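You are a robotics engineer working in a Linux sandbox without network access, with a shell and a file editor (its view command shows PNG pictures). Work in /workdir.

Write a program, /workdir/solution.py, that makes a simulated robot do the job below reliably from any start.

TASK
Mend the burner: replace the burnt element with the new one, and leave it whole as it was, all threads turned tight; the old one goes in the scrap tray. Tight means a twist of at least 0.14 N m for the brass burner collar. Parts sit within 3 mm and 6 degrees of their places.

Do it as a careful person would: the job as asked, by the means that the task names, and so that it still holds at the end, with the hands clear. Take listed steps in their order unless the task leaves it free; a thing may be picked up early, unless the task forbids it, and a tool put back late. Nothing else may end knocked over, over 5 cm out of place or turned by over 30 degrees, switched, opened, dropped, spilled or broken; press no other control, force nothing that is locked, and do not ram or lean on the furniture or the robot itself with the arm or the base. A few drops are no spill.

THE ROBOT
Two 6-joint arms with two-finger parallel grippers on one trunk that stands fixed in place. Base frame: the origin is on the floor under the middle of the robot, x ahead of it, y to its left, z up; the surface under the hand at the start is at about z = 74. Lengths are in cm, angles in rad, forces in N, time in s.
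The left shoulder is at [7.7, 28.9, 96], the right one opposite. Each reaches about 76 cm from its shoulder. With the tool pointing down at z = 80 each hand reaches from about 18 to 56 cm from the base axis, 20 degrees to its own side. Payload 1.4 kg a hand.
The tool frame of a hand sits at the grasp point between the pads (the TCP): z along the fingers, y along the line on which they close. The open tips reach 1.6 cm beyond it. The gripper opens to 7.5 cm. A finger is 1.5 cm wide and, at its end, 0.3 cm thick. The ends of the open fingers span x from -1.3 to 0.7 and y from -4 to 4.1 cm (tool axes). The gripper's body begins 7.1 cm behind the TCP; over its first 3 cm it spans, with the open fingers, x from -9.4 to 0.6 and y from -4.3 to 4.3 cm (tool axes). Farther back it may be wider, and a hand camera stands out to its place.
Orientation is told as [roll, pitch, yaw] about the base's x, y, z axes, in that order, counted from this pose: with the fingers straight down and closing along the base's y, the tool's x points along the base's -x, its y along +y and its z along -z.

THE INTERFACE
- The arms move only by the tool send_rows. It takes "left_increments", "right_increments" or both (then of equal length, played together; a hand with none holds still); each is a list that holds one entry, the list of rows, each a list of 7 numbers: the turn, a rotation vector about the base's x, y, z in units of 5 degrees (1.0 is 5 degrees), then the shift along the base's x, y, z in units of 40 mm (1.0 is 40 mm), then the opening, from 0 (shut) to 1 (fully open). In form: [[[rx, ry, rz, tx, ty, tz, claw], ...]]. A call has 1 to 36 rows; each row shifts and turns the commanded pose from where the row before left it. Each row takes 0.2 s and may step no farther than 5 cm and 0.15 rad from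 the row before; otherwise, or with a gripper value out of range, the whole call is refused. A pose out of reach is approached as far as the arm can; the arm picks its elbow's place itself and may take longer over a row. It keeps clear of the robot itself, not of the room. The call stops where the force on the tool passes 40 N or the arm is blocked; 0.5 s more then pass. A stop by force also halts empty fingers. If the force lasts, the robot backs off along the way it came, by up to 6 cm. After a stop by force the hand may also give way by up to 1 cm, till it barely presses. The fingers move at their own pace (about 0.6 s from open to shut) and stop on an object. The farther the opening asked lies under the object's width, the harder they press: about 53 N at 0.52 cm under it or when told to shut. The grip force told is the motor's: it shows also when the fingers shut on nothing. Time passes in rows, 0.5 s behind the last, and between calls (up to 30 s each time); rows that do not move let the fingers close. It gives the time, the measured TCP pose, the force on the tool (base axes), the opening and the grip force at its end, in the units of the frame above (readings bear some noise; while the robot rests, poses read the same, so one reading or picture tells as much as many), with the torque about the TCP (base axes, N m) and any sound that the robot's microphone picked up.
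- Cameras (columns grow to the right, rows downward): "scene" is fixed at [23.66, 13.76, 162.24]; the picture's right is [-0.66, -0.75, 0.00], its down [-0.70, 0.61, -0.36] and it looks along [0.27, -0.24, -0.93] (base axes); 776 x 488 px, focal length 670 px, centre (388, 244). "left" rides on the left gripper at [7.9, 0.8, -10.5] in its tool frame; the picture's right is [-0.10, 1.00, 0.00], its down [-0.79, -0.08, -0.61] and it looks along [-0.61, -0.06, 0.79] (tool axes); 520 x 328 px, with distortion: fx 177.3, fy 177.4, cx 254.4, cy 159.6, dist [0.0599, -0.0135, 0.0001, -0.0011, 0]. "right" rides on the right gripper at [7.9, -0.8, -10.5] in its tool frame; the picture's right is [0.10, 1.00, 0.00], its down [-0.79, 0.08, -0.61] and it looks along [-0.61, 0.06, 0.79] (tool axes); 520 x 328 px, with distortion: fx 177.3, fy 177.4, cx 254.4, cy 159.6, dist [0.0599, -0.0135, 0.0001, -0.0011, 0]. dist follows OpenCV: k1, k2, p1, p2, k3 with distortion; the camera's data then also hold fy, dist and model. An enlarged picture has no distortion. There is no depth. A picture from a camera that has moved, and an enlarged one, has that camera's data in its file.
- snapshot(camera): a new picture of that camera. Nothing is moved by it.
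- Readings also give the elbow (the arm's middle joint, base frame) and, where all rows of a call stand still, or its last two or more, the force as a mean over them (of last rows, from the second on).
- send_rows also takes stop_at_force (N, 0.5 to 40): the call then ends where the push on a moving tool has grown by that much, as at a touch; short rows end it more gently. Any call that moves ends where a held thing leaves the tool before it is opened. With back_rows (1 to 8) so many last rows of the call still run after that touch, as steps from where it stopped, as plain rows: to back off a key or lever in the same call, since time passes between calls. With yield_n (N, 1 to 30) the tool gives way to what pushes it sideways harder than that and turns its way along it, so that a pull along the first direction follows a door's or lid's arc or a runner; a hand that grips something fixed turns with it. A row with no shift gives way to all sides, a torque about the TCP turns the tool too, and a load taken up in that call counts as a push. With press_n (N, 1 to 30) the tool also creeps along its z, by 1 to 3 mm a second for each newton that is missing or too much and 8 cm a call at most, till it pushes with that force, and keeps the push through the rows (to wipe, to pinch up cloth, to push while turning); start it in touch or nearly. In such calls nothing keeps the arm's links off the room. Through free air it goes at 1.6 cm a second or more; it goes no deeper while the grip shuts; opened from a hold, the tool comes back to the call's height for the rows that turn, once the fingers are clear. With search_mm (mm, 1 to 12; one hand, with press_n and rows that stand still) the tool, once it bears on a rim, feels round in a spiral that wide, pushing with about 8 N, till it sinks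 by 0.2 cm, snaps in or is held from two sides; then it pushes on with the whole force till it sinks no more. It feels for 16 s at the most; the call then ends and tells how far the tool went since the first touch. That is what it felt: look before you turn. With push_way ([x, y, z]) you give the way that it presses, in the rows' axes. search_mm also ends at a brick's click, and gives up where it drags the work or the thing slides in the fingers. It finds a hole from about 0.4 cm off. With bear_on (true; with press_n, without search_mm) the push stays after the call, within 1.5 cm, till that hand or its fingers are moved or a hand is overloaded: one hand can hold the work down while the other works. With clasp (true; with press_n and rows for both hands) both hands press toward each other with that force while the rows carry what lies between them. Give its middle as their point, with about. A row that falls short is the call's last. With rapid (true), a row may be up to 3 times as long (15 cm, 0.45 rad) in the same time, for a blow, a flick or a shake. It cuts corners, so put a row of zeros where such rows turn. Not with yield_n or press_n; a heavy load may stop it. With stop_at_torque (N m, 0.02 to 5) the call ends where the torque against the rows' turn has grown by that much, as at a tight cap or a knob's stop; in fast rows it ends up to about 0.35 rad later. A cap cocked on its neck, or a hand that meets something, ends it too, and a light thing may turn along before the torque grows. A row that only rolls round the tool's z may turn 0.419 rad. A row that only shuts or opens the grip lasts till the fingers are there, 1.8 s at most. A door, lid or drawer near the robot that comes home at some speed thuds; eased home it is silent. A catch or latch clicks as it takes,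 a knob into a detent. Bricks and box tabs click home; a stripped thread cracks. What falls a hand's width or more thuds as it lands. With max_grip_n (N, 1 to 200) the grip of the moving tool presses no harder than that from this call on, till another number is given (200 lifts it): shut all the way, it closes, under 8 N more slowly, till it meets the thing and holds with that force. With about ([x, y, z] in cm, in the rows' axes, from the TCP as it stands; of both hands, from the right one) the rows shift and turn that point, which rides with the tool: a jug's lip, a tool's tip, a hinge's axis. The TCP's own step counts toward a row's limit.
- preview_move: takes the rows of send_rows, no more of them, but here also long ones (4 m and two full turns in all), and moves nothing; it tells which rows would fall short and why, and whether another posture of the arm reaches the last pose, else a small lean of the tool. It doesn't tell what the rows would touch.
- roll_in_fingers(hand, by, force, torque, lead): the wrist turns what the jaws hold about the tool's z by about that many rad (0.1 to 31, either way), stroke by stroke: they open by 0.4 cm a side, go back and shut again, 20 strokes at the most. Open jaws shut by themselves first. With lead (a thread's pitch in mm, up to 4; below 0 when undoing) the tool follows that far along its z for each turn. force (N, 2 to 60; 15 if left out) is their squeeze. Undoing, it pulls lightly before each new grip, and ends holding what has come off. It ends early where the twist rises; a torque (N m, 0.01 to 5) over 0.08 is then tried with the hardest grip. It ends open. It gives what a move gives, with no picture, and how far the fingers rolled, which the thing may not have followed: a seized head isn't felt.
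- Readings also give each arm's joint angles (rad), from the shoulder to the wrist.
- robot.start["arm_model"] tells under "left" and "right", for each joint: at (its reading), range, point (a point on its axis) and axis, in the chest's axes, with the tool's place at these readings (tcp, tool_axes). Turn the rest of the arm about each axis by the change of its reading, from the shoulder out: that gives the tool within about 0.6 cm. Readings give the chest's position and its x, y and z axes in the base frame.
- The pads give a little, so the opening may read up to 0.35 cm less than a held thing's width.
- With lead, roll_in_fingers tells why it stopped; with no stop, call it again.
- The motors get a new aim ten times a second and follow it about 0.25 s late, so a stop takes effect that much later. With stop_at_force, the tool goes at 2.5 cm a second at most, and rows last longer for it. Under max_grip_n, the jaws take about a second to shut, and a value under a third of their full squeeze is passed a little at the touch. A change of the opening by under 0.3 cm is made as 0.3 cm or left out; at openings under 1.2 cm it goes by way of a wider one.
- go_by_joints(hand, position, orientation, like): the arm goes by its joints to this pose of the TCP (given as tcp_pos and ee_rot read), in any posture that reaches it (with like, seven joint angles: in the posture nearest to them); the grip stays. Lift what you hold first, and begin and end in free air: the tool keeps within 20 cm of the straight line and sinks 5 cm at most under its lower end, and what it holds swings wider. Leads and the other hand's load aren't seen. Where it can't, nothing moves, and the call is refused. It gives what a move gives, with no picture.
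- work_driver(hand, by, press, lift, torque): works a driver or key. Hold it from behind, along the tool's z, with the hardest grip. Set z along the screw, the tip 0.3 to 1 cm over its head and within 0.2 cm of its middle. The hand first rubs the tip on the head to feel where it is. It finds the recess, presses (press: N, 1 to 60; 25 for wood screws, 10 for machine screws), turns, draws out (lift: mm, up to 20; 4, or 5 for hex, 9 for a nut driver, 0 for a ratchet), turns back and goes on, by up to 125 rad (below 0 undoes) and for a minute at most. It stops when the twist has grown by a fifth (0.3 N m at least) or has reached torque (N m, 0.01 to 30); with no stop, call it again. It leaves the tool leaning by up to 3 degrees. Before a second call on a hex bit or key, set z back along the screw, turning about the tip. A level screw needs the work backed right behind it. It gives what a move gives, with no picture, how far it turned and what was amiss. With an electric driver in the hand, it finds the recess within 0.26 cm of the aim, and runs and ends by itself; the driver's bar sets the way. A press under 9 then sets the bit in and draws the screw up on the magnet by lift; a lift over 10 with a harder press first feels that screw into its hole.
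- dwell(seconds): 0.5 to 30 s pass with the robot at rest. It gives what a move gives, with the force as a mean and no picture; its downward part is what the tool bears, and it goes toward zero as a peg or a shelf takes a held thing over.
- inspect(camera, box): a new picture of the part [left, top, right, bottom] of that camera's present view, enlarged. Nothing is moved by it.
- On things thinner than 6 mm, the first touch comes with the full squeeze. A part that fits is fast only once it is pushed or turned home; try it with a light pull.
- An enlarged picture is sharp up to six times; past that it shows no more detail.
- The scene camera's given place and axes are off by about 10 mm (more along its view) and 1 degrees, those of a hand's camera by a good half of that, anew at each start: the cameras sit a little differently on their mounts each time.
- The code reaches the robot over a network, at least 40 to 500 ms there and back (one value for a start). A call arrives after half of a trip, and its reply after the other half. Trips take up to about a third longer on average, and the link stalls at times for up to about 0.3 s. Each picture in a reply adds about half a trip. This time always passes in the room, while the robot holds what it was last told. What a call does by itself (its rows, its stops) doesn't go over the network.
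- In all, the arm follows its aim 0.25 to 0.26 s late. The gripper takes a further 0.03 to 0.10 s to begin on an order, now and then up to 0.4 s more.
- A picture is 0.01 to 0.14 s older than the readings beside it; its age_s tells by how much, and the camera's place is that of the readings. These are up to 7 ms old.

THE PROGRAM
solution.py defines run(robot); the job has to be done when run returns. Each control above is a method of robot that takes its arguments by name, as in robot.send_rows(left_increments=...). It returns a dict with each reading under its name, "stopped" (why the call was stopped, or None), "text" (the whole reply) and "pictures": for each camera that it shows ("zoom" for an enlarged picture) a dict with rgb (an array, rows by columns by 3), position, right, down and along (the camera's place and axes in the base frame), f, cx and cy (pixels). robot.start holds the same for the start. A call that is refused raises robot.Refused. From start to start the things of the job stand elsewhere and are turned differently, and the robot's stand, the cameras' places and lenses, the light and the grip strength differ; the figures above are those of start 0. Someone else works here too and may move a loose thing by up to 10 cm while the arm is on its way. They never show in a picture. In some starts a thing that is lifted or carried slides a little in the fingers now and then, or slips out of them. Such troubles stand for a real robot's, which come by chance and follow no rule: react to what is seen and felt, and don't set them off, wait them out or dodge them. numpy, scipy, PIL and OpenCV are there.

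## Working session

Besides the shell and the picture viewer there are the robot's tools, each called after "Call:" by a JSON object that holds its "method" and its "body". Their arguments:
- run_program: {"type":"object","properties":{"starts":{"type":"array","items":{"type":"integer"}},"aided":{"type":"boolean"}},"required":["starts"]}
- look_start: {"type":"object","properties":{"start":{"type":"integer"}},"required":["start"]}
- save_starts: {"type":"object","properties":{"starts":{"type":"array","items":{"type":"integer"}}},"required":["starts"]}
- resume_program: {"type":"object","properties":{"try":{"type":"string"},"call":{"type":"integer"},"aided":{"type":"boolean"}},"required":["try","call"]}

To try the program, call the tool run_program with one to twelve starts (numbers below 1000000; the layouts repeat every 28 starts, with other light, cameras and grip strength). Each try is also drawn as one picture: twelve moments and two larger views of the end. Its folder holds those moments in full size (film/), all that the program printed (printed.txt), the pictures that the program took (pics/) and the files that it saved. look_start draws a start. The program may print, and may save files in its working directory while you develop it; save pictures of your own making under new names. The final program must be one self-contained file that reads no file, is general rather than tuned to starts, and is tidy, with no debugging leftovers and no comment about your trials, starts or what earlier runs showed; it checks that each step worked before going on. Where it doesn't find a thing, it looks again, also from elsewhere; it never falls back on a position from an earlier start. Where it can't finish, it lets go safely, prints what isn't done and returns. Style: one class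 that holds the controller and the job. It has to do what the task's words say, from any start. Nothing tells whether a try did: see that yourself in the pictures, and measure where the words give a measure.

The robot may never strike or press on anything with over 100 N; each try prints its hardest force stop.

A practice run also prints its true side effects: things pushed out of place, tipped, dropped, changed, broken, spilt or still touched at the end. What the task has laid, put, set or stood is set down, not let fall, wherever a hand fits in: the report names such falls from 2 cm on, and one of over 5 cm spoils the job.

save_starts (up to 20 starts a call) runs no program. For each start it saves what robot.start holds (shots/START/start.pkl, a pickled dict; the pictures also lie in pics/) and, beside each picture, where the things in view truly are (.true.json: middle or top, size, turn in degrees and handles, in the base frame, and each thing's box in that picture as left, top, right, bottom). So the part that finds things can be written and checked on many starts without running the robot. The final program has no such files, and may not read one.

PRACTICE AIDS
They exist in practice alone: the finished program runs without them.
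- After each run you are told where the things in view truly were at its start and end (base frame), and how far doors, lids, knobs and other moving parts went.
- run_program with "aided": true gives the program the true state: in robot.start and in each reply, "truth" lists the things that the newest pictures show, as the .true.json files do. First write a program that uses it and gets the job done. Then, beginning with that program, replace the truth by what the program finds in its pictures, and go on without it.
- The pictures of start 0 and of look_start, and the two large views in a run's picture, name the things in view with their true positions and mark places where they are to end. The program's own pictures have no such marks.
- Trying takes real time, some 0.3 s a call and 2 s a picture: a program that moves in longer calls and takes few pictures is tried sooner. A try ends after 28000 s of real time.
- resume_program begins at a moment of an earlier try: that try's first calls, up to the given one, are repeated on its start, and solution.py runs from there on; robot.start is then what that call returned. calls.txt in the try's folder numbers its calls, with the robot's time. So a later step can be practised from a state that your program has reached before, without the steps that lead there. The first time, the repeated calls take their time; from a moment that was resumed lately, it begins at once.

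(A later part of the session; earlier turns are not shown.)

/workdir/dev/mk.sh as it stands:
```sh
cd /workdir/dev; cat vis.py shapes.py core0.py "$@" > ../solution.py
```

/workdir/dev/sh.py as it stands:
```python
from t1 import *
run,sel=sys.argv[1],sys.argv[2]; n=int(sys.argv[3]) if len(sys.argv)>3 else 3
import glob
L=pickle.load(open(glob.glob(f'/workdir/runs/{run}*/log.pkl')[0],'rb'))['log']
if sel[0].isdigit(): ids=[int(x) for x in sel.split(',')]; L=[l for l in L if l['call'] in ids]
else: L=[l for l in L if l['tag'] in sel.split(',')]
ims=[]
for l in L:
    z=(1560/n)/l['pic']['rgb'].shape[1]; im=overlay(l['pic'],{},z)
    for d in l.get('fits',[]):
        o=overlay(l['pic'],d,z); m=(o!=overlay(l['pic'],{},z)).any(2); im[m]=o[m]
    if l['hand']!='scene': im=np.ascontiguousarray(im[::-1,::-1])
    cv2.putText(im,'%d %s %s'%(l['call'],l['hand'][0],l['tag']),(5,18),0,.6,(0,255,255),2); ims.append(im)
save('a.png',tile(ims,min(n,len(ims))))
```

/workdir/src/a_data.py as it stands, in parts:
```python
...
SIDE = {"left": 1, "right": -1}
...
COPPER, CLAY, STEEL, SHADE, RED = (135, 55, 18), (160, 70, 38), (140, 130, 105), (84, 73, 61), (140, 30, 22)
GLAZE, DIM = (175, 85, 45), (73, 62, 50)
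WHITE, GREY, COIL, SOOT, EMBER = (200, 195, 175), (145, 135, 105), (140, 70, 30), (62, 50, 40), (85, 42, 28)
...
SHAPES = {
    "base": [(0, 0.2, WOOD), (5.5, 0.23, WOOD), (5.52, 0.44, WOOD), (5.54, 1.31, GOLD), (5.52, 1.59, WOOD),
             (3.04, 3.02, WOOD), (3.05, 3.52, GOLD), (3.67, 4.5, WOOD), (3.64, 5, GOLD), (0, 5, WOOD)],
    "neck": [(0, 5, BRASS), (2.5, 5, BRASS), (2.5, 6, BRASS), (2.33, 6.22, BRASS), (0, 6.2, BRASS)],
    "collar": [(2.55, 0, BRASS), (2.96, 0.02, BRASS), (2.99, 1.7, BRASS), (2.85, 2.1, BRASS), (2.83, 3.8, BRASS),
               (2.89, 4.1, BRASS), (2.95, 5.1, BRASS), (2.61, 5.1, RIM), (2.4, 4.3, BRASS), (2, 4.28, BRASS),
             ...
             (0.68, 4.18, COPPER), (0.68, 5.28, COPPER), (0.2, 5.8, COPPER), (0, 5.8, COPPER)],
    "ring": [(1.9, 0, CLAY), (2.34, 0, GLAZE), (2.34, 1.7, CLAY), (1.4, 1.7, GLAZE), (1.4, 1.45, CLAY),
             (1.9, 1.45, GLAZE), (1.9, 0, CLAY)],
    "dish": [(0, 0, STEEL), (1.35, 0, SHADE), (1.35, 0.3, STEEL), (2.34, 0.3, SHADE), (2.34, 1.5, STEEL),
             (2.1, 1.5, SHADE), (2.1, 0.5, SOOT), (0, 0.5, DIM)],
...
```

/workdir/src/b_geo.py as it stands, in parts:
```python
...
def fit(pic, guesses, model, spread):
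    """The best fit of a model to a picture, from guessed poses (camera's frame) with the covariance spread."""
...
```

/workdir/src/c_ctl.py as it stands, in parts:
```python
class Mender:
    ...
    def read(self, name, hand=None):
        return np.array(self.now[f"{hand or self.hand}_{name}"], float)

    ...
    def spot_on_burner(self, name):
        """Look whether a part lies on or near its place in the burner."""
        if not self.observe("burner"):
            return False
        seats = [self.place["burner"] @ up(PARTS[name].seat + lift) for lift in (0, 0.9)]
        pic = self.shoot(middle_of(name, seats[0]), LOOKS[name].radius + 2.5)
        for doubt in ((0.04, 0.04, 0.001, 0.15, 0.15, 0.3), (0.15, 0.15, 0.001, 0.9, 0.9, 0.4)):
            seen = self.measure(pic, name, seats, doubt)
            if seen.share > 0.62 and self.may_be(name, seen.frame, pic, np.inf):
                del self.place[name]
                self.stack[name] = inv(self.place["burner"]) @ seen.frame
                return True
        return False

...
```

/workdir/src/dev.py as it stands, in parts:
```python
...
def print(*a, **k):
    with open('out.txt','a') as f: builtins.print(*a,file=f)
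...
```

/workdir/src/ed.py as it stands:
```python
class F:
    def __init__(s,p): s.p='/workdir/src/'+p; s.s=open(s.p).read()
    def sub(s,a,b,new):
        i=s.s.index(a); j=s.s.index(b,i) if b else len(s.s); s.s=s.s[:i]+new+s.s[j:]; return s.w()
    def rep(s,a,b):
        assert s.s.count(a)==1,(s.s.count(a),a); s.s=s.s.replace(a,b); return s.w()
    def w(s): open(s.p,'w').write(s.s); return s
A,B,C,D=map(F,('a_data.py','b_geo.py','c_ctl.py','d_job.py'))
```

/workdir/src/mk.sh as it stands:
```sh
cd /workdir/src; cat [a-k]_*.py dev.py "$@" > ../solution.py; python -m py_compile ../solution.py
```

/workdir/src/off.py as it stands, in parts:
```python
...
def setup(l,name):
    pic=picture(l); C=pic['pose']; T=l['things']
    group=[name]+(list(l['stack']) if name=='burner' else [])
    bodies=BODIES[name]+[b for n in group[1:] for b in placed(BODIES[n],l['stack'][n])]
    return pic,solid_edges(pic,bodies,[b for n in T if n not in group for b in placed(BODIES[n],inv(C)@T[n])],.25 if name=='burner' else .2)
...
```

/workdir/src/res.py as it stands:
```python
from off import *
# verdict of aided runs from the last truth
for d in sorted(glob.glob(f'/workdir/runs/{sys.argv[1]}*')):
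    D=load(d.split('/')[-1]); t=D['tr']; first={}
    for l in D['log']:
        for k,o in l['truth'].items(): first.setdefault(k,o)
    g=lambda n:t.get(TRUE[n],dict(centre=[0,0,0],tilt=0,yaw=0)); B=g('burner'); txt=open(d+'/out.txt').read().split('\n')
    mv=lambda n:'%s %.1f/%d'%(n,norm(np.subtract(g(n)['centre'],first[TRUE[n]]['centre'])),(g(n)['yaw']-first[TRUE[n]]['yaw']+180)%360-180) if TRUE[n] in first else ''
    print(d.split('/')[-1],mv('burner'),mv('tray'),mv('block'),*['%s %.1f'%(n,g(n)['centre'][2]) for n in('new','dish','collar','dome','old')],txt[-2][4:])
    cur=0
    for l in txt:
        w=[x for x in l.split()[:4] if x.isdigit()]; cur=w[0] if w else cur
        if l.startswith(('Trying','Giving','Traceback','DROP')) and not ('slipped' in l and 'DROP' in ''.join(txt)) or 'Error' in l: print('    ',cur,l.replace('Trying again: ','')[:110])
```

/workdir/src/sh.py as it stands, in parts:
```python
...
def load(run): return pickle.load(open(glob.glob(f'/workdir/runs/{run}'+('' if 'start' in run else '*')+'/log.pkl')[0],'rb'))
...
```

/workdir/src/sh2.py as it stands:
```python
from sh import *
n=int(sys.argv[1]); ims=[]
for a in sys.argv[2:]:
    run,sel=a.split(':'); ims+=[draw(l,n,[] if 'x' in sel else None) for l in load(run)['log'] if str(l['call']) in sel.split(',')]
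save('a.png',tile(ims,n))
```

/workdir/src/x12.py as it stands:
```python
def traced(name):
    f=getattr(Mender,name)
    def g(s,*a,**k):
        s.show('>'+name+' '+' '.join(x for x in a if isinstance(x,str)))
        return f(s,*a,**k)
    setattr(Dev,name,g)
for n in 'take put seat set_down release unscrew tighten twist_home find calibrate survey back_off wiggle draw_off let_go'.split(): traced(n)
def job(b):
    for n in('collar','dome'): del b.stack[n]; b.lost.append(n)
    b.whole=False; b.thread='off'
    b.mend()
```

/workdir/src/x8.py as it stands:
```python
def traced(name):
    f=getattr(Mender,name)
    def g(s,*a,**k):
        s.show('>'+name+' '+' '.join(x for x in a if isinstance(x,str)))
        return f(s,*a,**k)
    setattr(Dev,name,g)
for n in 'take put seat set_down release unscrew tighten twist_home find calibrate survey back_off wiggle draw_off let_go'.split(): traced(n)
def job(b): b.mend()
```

Call:
{"method": "resume_program", "body": {"try": "032_start57", "call": 146, "aided": true}}

```text
start 57: the program ran to its end; ended at 298 s after 2 calls; force stops 0; side effects: none; picture: runs/036_start57/film.png
truly, at the start (base frame, cm): incense burner middle [47.4, -7.9, 77.1], turned -116.0 degrees; new element middle [50.8, -38.4, 75.2], turned -29.0 degrees; pierced copper dome middle [47.4, -7.9, 86.5], turned -116.0 degrees; brass burner collar middle [47.4, -7.9, 81.7], turned -116.0 degrees; scrap tray top [37.3, 8.0, 74.4], turned -90.0 degrees; scrap tray middle [37.3, 8.0, 75.1], turned -90.0 degrees; spares block middle [37.3, -36.5, 74.8], turned -90.0 degrees; kohl pencil box middle [45.3, 27.5, 74.8], turned -93.0 degrees; pink mailer right inner wall middle [33.1, 35.1, 74.1], turned to 0.0 degrees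 (shut 90.0, open 0.0); leaflet middle [68.3, -11.8, 87.3], turned -92.0 degrees; pink mailer right wall top middle [33.1, 38.5, 74.1], turned to 0.0 degrees (shut 90.0, open 0.0); nose pin box middle [52.5, 30.0, 74.9], turned -86.0 degrees; pink mailer right outer wall middle [33.1, 42.0, 74.1], turned to -0.0 degrees (shut 90.0, open 0.0); pink mailer right front ear middle [24.4, 43.0, 74.1], turned to -0.0 degrees (shut 90.0, open 0.0)
truly, at the end (base frame, cm): incense burner middle [47.5, -8.0, 77.1], turned -115.0 degrees; new element middle [50.8, -38.4, 75.2], turned -29.0 degrees; clay guard ring middle [47.4, -8.1, 81.1], turned -114.0 degrees; steel incense dish middle [48.1, -7.2, 82.7], turned -113.0 degrees; pierced copper dome middle [42.0, -19.6, 76.9], turned -134.0 degrees; brass burner collar middle [34.8, -5.0, 76.5], turned 162.0 degrees; burnt element middle [47.4, -8.0, 80.4], turned -115.0 degrees; scrap tray top [37.3, 8.0, 74.4], turned -90.0 degrees; spares block middle [37.3, -36.5, 74.8], turned -90.0 degrees; pink mailer right inner wall middle [33.1, 35.1, 74.1], turned to 0.0 degrees (shut 90.0, open 0.0); pink mailer right wall top middle [33.1, 38.5, 74.1], turned to 0.0 degrees (shut 90.0, open 0.0); pink mailer right outer wall middle [33.1, 42.0, 74.1], turned to -0.0 degrees (shut 90.0, open 0.0); pink mailer right front ear middle [24.4, 43.0, 74.1], turned to -0.0 degrees (shut 90.0, open 0.0); pink mailer right back ear middle [41.8, 43.0, 74.1], turned to 0.0 degrees (shut 90.0, open 0.0); kohl pencil box middle [45.3, 27.5, 74.8], turned -93.0 degrees; nose pin box middle [52.5, 30.0, 74.9], turned -86.0 degrees
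truly, parts that move: pink mailer right inner wall turns from 90 (shut) to 0 (open) degrees: 0 at the start, 0 to 0 on the way, 0 at the end; pink mailer right wall top turns from 90 (shut) to 0 (open) degrees: 0 at the start, 0 to 0 on the way, 0 at the end; pink mailer right outer wall turns from 90 (shut) to 0 (open) degrees: -0 at the start, -0 to -0 on the way, -0 at the end; pink mailer right front ear turns from 90 (shut) to 0 (open) degrees: -0 at the start, -0 to -0 on the way, -0 at the end; pink mailer right back ear turns from 90 (shut) to 0 (open) degrees: 0 at the start, 0 to 0 on the way, 0 at the end; pink mailer right lid wing turns from 90 (shut) to 0 (open) degrees: 0 at the start, 0 to 0 on the way, 0 at the end; pink mailer front wall turns from 90 (shut) to 0 (open) degrees: 0 at the start, 0 to 0 on the way, 0 at the end
```

```bash
cd /workdir/src && tail -8 ../runs/036_start57/out.txt | cut -c1-160
python - <<'E'
s=open('/workdir/src/x12.py').read()
s=s.replace("def job(b):\n","def job(b):\n    b.lenses={h:b.robot.snapshot(camera=h)['pictures'][h] for h in SIDE}\n")
open('/workdir/src/x12.py','w').write(s)
E
sh mk.sh x12.py
```

```text
  File "solution.py", line 1741, in picture
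    pic=super().picture(*a,**k)
  File "solution.py", line 934, in picture
    box = box or [0, 0, *self.lenses[self.hand]["rgb"].shape[1::-1]]
                         ~~~~~~~~~~~^^^^^^^^^^^
KeyError: 'right'

END calls 2 clock 297.5 real 3 cpu 0
```

Call:
{"method": "resume_program", "body": {"try": "032_start57", "call": 146, "aided": true}}

```text
start 57: the program ran to its end; ended at 910 s after 351 calls; force stops 0; side effects: none; picture: runs/037_start57/film.png
truly, at the start (base frame, cm): incense burner middle [47.4, -7.9, 77.1], turned -116.0 degrees; new element middle [50.8, -38.4, 75.2], turned -29.0 degrees; pierced copper dome middle [47.4, -7.9, 86.5], turned -116.0 degrees; brass burner collar middle [47.4, -7.9, 81.7], turned -116.0 degrees; scrap tray top [37.3, 8.0, 74.4], turned -90.0 degrees; scrap tray middle [37.3, 8.0, 75.1], turned -90.0 degrees; spares block middle [37.3, -36.5, 74.8], turned -90.0 degrees; kohl pencil box middle [45.3, 27.5, 74.8], turned -93.0 degrees; pink mailer right inner wall middle [33.1, 35.1, 74.1], turned to 0.0 degrees (shut 90.0, open 0.0); leaflet middle [68.3, -11.8, 87.3], turned -92.0 degrees; pink mailer right wall top middle [33.1, 38.5, 74.1], turned to 0.0 degrees (shut 90.0, open 0.0); nose pin box middle [52.5, 30.0, 74.9], turned -86.0 degrees; pink mailer right outer wall middle [33.1, 42.0, 74.1], turned to -0.0 degrees (shut 90.0, open 0.0); pink mailer right front ear middle [24.4, 43.0, 74.1], turned to -0.0 degrees (shut 90.0, open 0.0)
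truly, at the end (base frame, cm): incense burner middle [47.5, -8.0, 77.1], turned -117.0 degrees; clay guard ring middle [47.6, -8.0, 81.1], turned -113.0 degrees; steel incense dish middle [47.7, -8.0, 82.4], turned -114.0 degrees; pierced copper dome middle [47.5, -7.9, 86.5], turned -71.0 degrees; brass burner collar middle [47.5, -8.0, 81.7], turned 150.0 degrees; burnt element middle [38.0, 8.7, 75.6], turned -105.0 degrees; scrap tray top [37.3, 8.0, 74.4], turned -90.0 degrees; spares block middle [37.3, -36.5, 74.8], turned -90.0 degrees; pink mailer right inner wall middle [33.1, 35.1, 74.1], turned to 0.0 degrees (shut 90.0, open 0.0); pink mailer right wall top middle [33.1, 38.5, 74.1], turned to 0.0 degrees (shut 90.0, open 0.0); pink mailer right outer wall middle [33.1, 42.0, 74.1], turned to -0.0 degrees (shut 90.0, open 0.0); pink mailer right front ear middle [24.4, 43.0, 74.1], turned to -0.0 degrees (shut 90.0, open 0.0); pink mailer right back ear middle [41.8, 43.0, 74.1], turned to 0.0 degrees (shut 90.0, open 0.0); kohl pencil box middle [45.3, 27.5, 74.8], turned -93.0 degrees; nose pin box middle [52.5, 30.0, 74.9], turned -86.0 degrees; pink mailer middle [33.1, 55.0, 74.1], turned -90.0 degrees
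truly, parts that move: pink mailer right inner wall turns from 90 (shut) to 0 (open) degrees: 0 at the start, 0 to 0 on the way, 0 at the end; pink mailer right wall top turns from 90 (shut) to 0 (open) degrees: 0 at the start, 0 to 0 on the way, 0 at the end; pink mailer right outer wall turns from 90 (shut) to 0 (open) degrees: -0 at the start, -0 to -0 on the way, -0 at the end; pink mailer right front ear turns from 90 (shut) to 0 (open) degrees: -0 at the start, -0 to -0 on the way, -0 at the end; pink mailer right back ear turns from 90 (shut) to 0 (open) degrees: 0 at the start, 0 to 0 on the way, 0 at the end
```

```bash
cd /workdir/src && python res.py 037; grep -E "obs [0-9]+ (dish|ring|guard)" ../runs/037_start57/out.txt | sed 's/  */ /g' | cut -c1-125
```

```text
037_start57 burner 0.0/-2 tray 0.0/0 block 0.0/0 new 80.4 dish 82.4 collar 81.7 dome 86.5 old 75.6 calls 349 clock 909.6 real 650 cpu 33
     39 the guard ring and the dish have come apart.
 obs 52 dish H 0.90 [46.9 -6.89 84.09] t0.2 y65 true [48.1, -7.3, 84.7] t0 y-112 err [-1.2 0.41 0.14]
 obs 55 dish H 0.80 [ 49.99 -23.43 76.51] t0.2 y45 true [51.2, -23.6, 77.2] t0 y-132 err [-1.21 0.17 0.06]
 obs 61 dish 0.77 [ 50.32 -23.47 74.06] t0.1 y45 true [51.5, -23.6, 74.7] t0 y-132 err [-1.18 0.14 0.11]
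 obs 69 ring H 0.62 [46.24 -7.8 83.46] t0.9 y65 true [47.3, -8.2, 84.2] t0 y-114 err [-1.06 0.39 0.11]
 obs 72 ring H 0.57 [ 32.49 -14.6 76.43] t0.5 y90 true [33.6, -15.1, 77.2] t1 y-89 err [-1.11 0.5 0.08]
 obs 78 ring 0.69 [ 32.55 -14.55 74.21] t0.4 y90 true [33.7, -15.0, 74.9] t0 y-89 err [-1.16 0.44 0.16]
 obs 127 ring 0.70 [ 32.41 -14.36 74.13] t0.2 y90 true [33.7, -15.0, 74.9] t0 y-89 err [-1.29 0.64 0.08]
 obs 129 ring 0.56 [ 32.41 -14.36 74.1 ] t0.3 y90 true [33.7, -15.0, 74.9] t0 y-89 err [-1.28 0.65 0.05]
 obs 132 ring H 0.52 [ 32.58 -14.31 76.11] t1.0 y90 true [33.9, -15.0, 76.9] t0 y-89 err [-1.32 0.68 0.06]
 obs 135 ring H 0.65 [46.16 -7.13 84.02] t1.2 y65 true [47.4, -7.9, 84.8] t1 y-113 err [-1.23 0.78 0.07]
 obs 139 ring H 0.64 [46.23 -7. 82.66] t0.3 y65 true [47.5, -7.8, 83.4] t0 y-113 err [-1.27 0.81 0.11]
 obs 142 ring H 0.68 [46.33 -7.17 82.14] t0.5 y65 true [47.6, -8.0, 82.9] t1 y-113 err [-1.27 0.84 0.09]
 obs 146 ring H 0.63 [46.32 -7.14 80.32] t0.4 y65 true [47.6, -8.0, 81.1] t0 y-113 err [-1.27 0.86 0.07]
 obs 151 ring S 0.70 [46.36 -7.13 80.34] t0.1 y65 true [47.6, -8.0, 81.1] t0 y-113 err [-1.24 0.87 0.09]
 obs 154 dish 0.77 [ 50.42 -23.08 73.98] t0.3 y45 true [51.5, -23.6, 74.7] t0 y-132 err [-1.08 0.53 0.03]
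 obs 156 dish 0.81 [ 50.38 -22.99 73.94] t0.4 y45 true [51.5, -23.6, 74.7] t0 y-132 err [-1.11 0.62 -0.01]
 obs 158 dish 0.80 [ 50.39 -22.99 73.95] t0.4 y45 true [51.5, -23.6, 74.7] t0 y-132 err [-1.11 0.61 -0. ]
 obs 161 dish H 0.81 [ 50.22 -23.1 75.68] t0.8 y45 true [51.3, -23.8, 76.5] t0 y-132 err [-1.07 0.7 -0.07]
 obs 164 dish H 0.88 [46.3 -7.22 84.25] t0.2 y65 true [47.6, -8.1, 85.0] t0 y-112 err [-1.3 0.88 0. ]
 obs 168 dish H 0.95 [46.19 -7.09 82.78] t0.2 y65 true [47.5, -7.9, 83.5] t0 y-112 err [-1.31 0.81 0.03]
 obs 171 dish H 0.96 [46.33 -7.07 82.54] t0.1 y65 true [47.6, -7.9, 83.2] t0 y-112 err [-1.27 0.83 0.09]
 obs 174 dish H 0.96 [46.34 -7.24 82.42] t0.1 y65 true [47.6, -8.0, 83.1] t0 y-112 err [-1.26 0.76 0.07]
 obs 177 dish H 0.92 [46.27 -7.23 82.31] t0.2 y65 true [47.5, -8.0, 83.0] t0 y-112 err [-1.23 0.77 0.06]
 obs 180 dish H 0.92 [46.5 -7.08 81.67] t0.3 y65 true [47.7, -8.0, 82.4] t0 y-112 err [-1.2 0.92 0.02]
 obs 185 dish S 0.90 [46.5 -7.09 81.72] t0.0 y65 true [47.7, -8.0, 82.4] t0 y-112 err [-1.2 0.91 0.07]
```

```bash
cd /workdir/src && python sh2.py 4 037_start57:72,129,132,151
```

```text
(no output)
```

View /workdir/view/a.png

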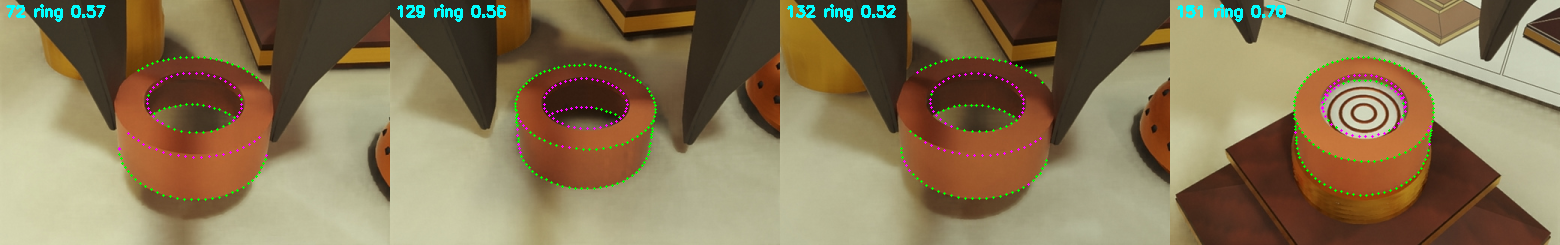

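```bash
cd /workdir/src && cat > o9.py <<'E'
from off import *
L=[l for r in('031_start20','037_start57') for l in load(r)['log'] if l.get('name')=='ring' and l.get('fits')]
DK=(120,55,32)
for tag,r,cols in [('now',1.4,(GLAZE,CLAY,GLAZE,CLAY,GLAZE,CLAY)),('now',1.36,(GLAZE,CLAY,GLAZE,CLAY,GLAZE,CLAY)),('dk',1.4,(CLAY,CLAY,CLAY,DK,DK,DK)),('dk',1.36,(CLAY,CLAY,CLAY,DK,DK,DK)),('dk',1.33,(CLAY,CLAY,CLAY,DK,DK,DK)),('dk2',1.36,(CLAY,CLAY,CLAY,CLAY,DK,DK)),('flat',1.36,(CLAY,)*6)]:
    P=[(1.9,0),(2.34,0),(2.34,1.7),(r,1.7),(r,1.45),(1.9,1.45),(1.9,0)]
    SHAPES['ring']=[(*p,c) for p,c in zip(P,(CLAY,*cols))]; S=[]
    for l in L:
        pic,model=setup(l,'ring'); f=l['fits'][0]; S.append(fit(pic,f['guess'],model,f['spread']).share)
    print(tag,r,np.percentile(S,[0,10,50,90]).round(2))
E
python o9.py
```

```text
now 1.4 [0.51 0.55 0.64 0.7 ]
now 1.36 [0.48 0.55 0.64 0.69]
dk 1.4 [0.55 0.57 0.64 0.72]
dk 1.36 [0.55 0.57 0.61 0.69]
dk 1.33 [0.53 0.56 0.62 0.71]
dk2 1.36 [0.56 0.57 0.64 0.69]
flat 1.36 [0.62 0.64 0.7  0.84]
```

```bash
cd /workdir/src && cat > o9.py <<'E'
from off import *
L=[l for r in('031_start20','037_start57') for l in load(r)['log'] if l.get('name')=='ring' and l.get('fits')]
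DK=(120,55,32)
for tag,cols in [('flat',(CLAY,)*6),('dk',(CLAY,CLAY,CLAY,DK,DK,DK))]:
  for r,z,ri in [(1.4,1.45,1.9),(1.44,1.45,1.9),(1.48,1.45,1.9),(1.44,1.35,1.9),(1.44,1.45,1.97),(1.44,1.45,2.04)]:
    P=[(ri,0),(2.34,0),(2.34,1.7),(r,1.7),(r,z),(ri,z),(ri,0)]
    SHAPES['ring']=[(*p,c) for p,c in zip(P,(CLAY,*cols))]; S=[]
    for l in L:
        pic,model=setup(l,'ring'); f=l['fits'][0]; S.append(fit(pic,f['guess'],model,f['spread']).share)
    print(tag,r,z,ri,np.percentile(S,[0,10,50,90]).round(2))
E
python o9.py
```

```text
flat 1.4 1.45 1.9 [0.65 0.67 0.76 0.9 ]
flat 1.44 1.45 1.9 [0.69 0.75 0.83 0.93]
flat 1.48 1.45 1.9 [0.71 0.74 0.84 0.94]
flat 1.44 1.35 1.9 [0.69 0.7  0.77 0.93]
flat 1.44 1.45 1.97 [0.61 0.73 0.82 0.93]
flat 1.44 1.45 2.04 [0.6  0.66 0.74 0.83]
dk 1.4 1.45 1.9 [0.55 0.57 0.64 0.72]
dk 1.44 1.45 1.9 [0.68 0.72 0.78 0.82]
dk 1.48 1.45 1.9 [0.74 0.79 0.85 0.9 ]
dk 1.44 1.35 1.9 [0.61 0.68 0.74 0.82]
dk 1.44 1.45 1.97 [0.6  0.67 0.75 0.81]
dk 1.44 1.45 2.04 [0.6  0.61 0.7  0.79]
```

```bash
cd /workdir/src && sed -i "s/for tag,cols in \[('flat',(CLAY,)\*6),/for tag,cols in [/; s/for r,z,ri in .*/for r,z,ri in [(1.5,1.45,1.9),(1.53,1.45,1.9),(1.5,1.5,1.9),(1.5,1.45,1.94)]:/" o9.py && python o9.py; python - <<'E'
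from sh import *
for r in ['037_start57','031_start20','031_start22','031_start23','031_start24']:
    print(r,[(l['call'],[round(float(f['share']),2) for f in l['fits']]) for l in load(r)['log'] if l['tag'].startswith('spot_on_b')])
E
cat > e1.py <<'E'
from ed import *
A.rep("GLAZE, DIM = (175, 85, 45), (73, 62, 50)","BRICK, DIM = (120, 55, 32), (73, 62, 50)")
A.sub('    "ring": [(1.9','    "dish": [(0, 0','''    "ring": [(1.9, 0, CLAY), (2.34, 0, CLAY), (2.34, 1.7, CLAY), (1.5, 1.7, CLAY), (1.5, 1.45, BRICK),
             (1.9, 1.45, BRICK), (1.9, 0, BRICK)],
''')
E
python e1.py
```

```text
dk 1.5 1.45 1.9 [0.74 0.78 0.85 0.89]
dk 1.53 1.45 1.9 [0.62 0.64 0.69 0.76]
dk 1.5 1.5 1.9 [0.72 0.74 0.82 0.88]
dk 1.5 1.45 1.94 [0.74 0.79 0.84 0.91]
037_start57 [(44, [0.49, 0.8])]
031_start20 [(78, [0.81]), (189, [0.88]), (217, [0.6]), (229, [0.31]), (250, [0.68]), (310, [0.85])]
031_start22 [(47, [0.82]), (158, [0.87]), (193, [0.85]), (226, [0.85])]
031_start23 [(47, [0.82]), (156, [0.86]), (191, [0.88]), (224, [0.79])]
031_start24 [(47, [0.89]), (156, [0.86]), (193, [0.81]), (226, [0.84])]
```

```bash
cd /workdir/src && cat > e1.py <<'E'
from ed import *
A.sub('    "ring": [(1.9','    "dish": [(0, 0','''    "ring": [(1.92, 0, CLAY), (2.34, 0, CLAY), (2.34, 1.7, CLAY), (1.49, 1.7, CLAY), (1.49, 1.45, BRICK),
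             (1.92, 1.45, BRICK), (1.92, 0, BRICK)],
''')
C.rep("seen.share > 0.62 and self.may_be","seen.share > 0.68 and self.may_be")
E
python e1.py; sh mk.sh x8.py
```

```text
(no output)
```

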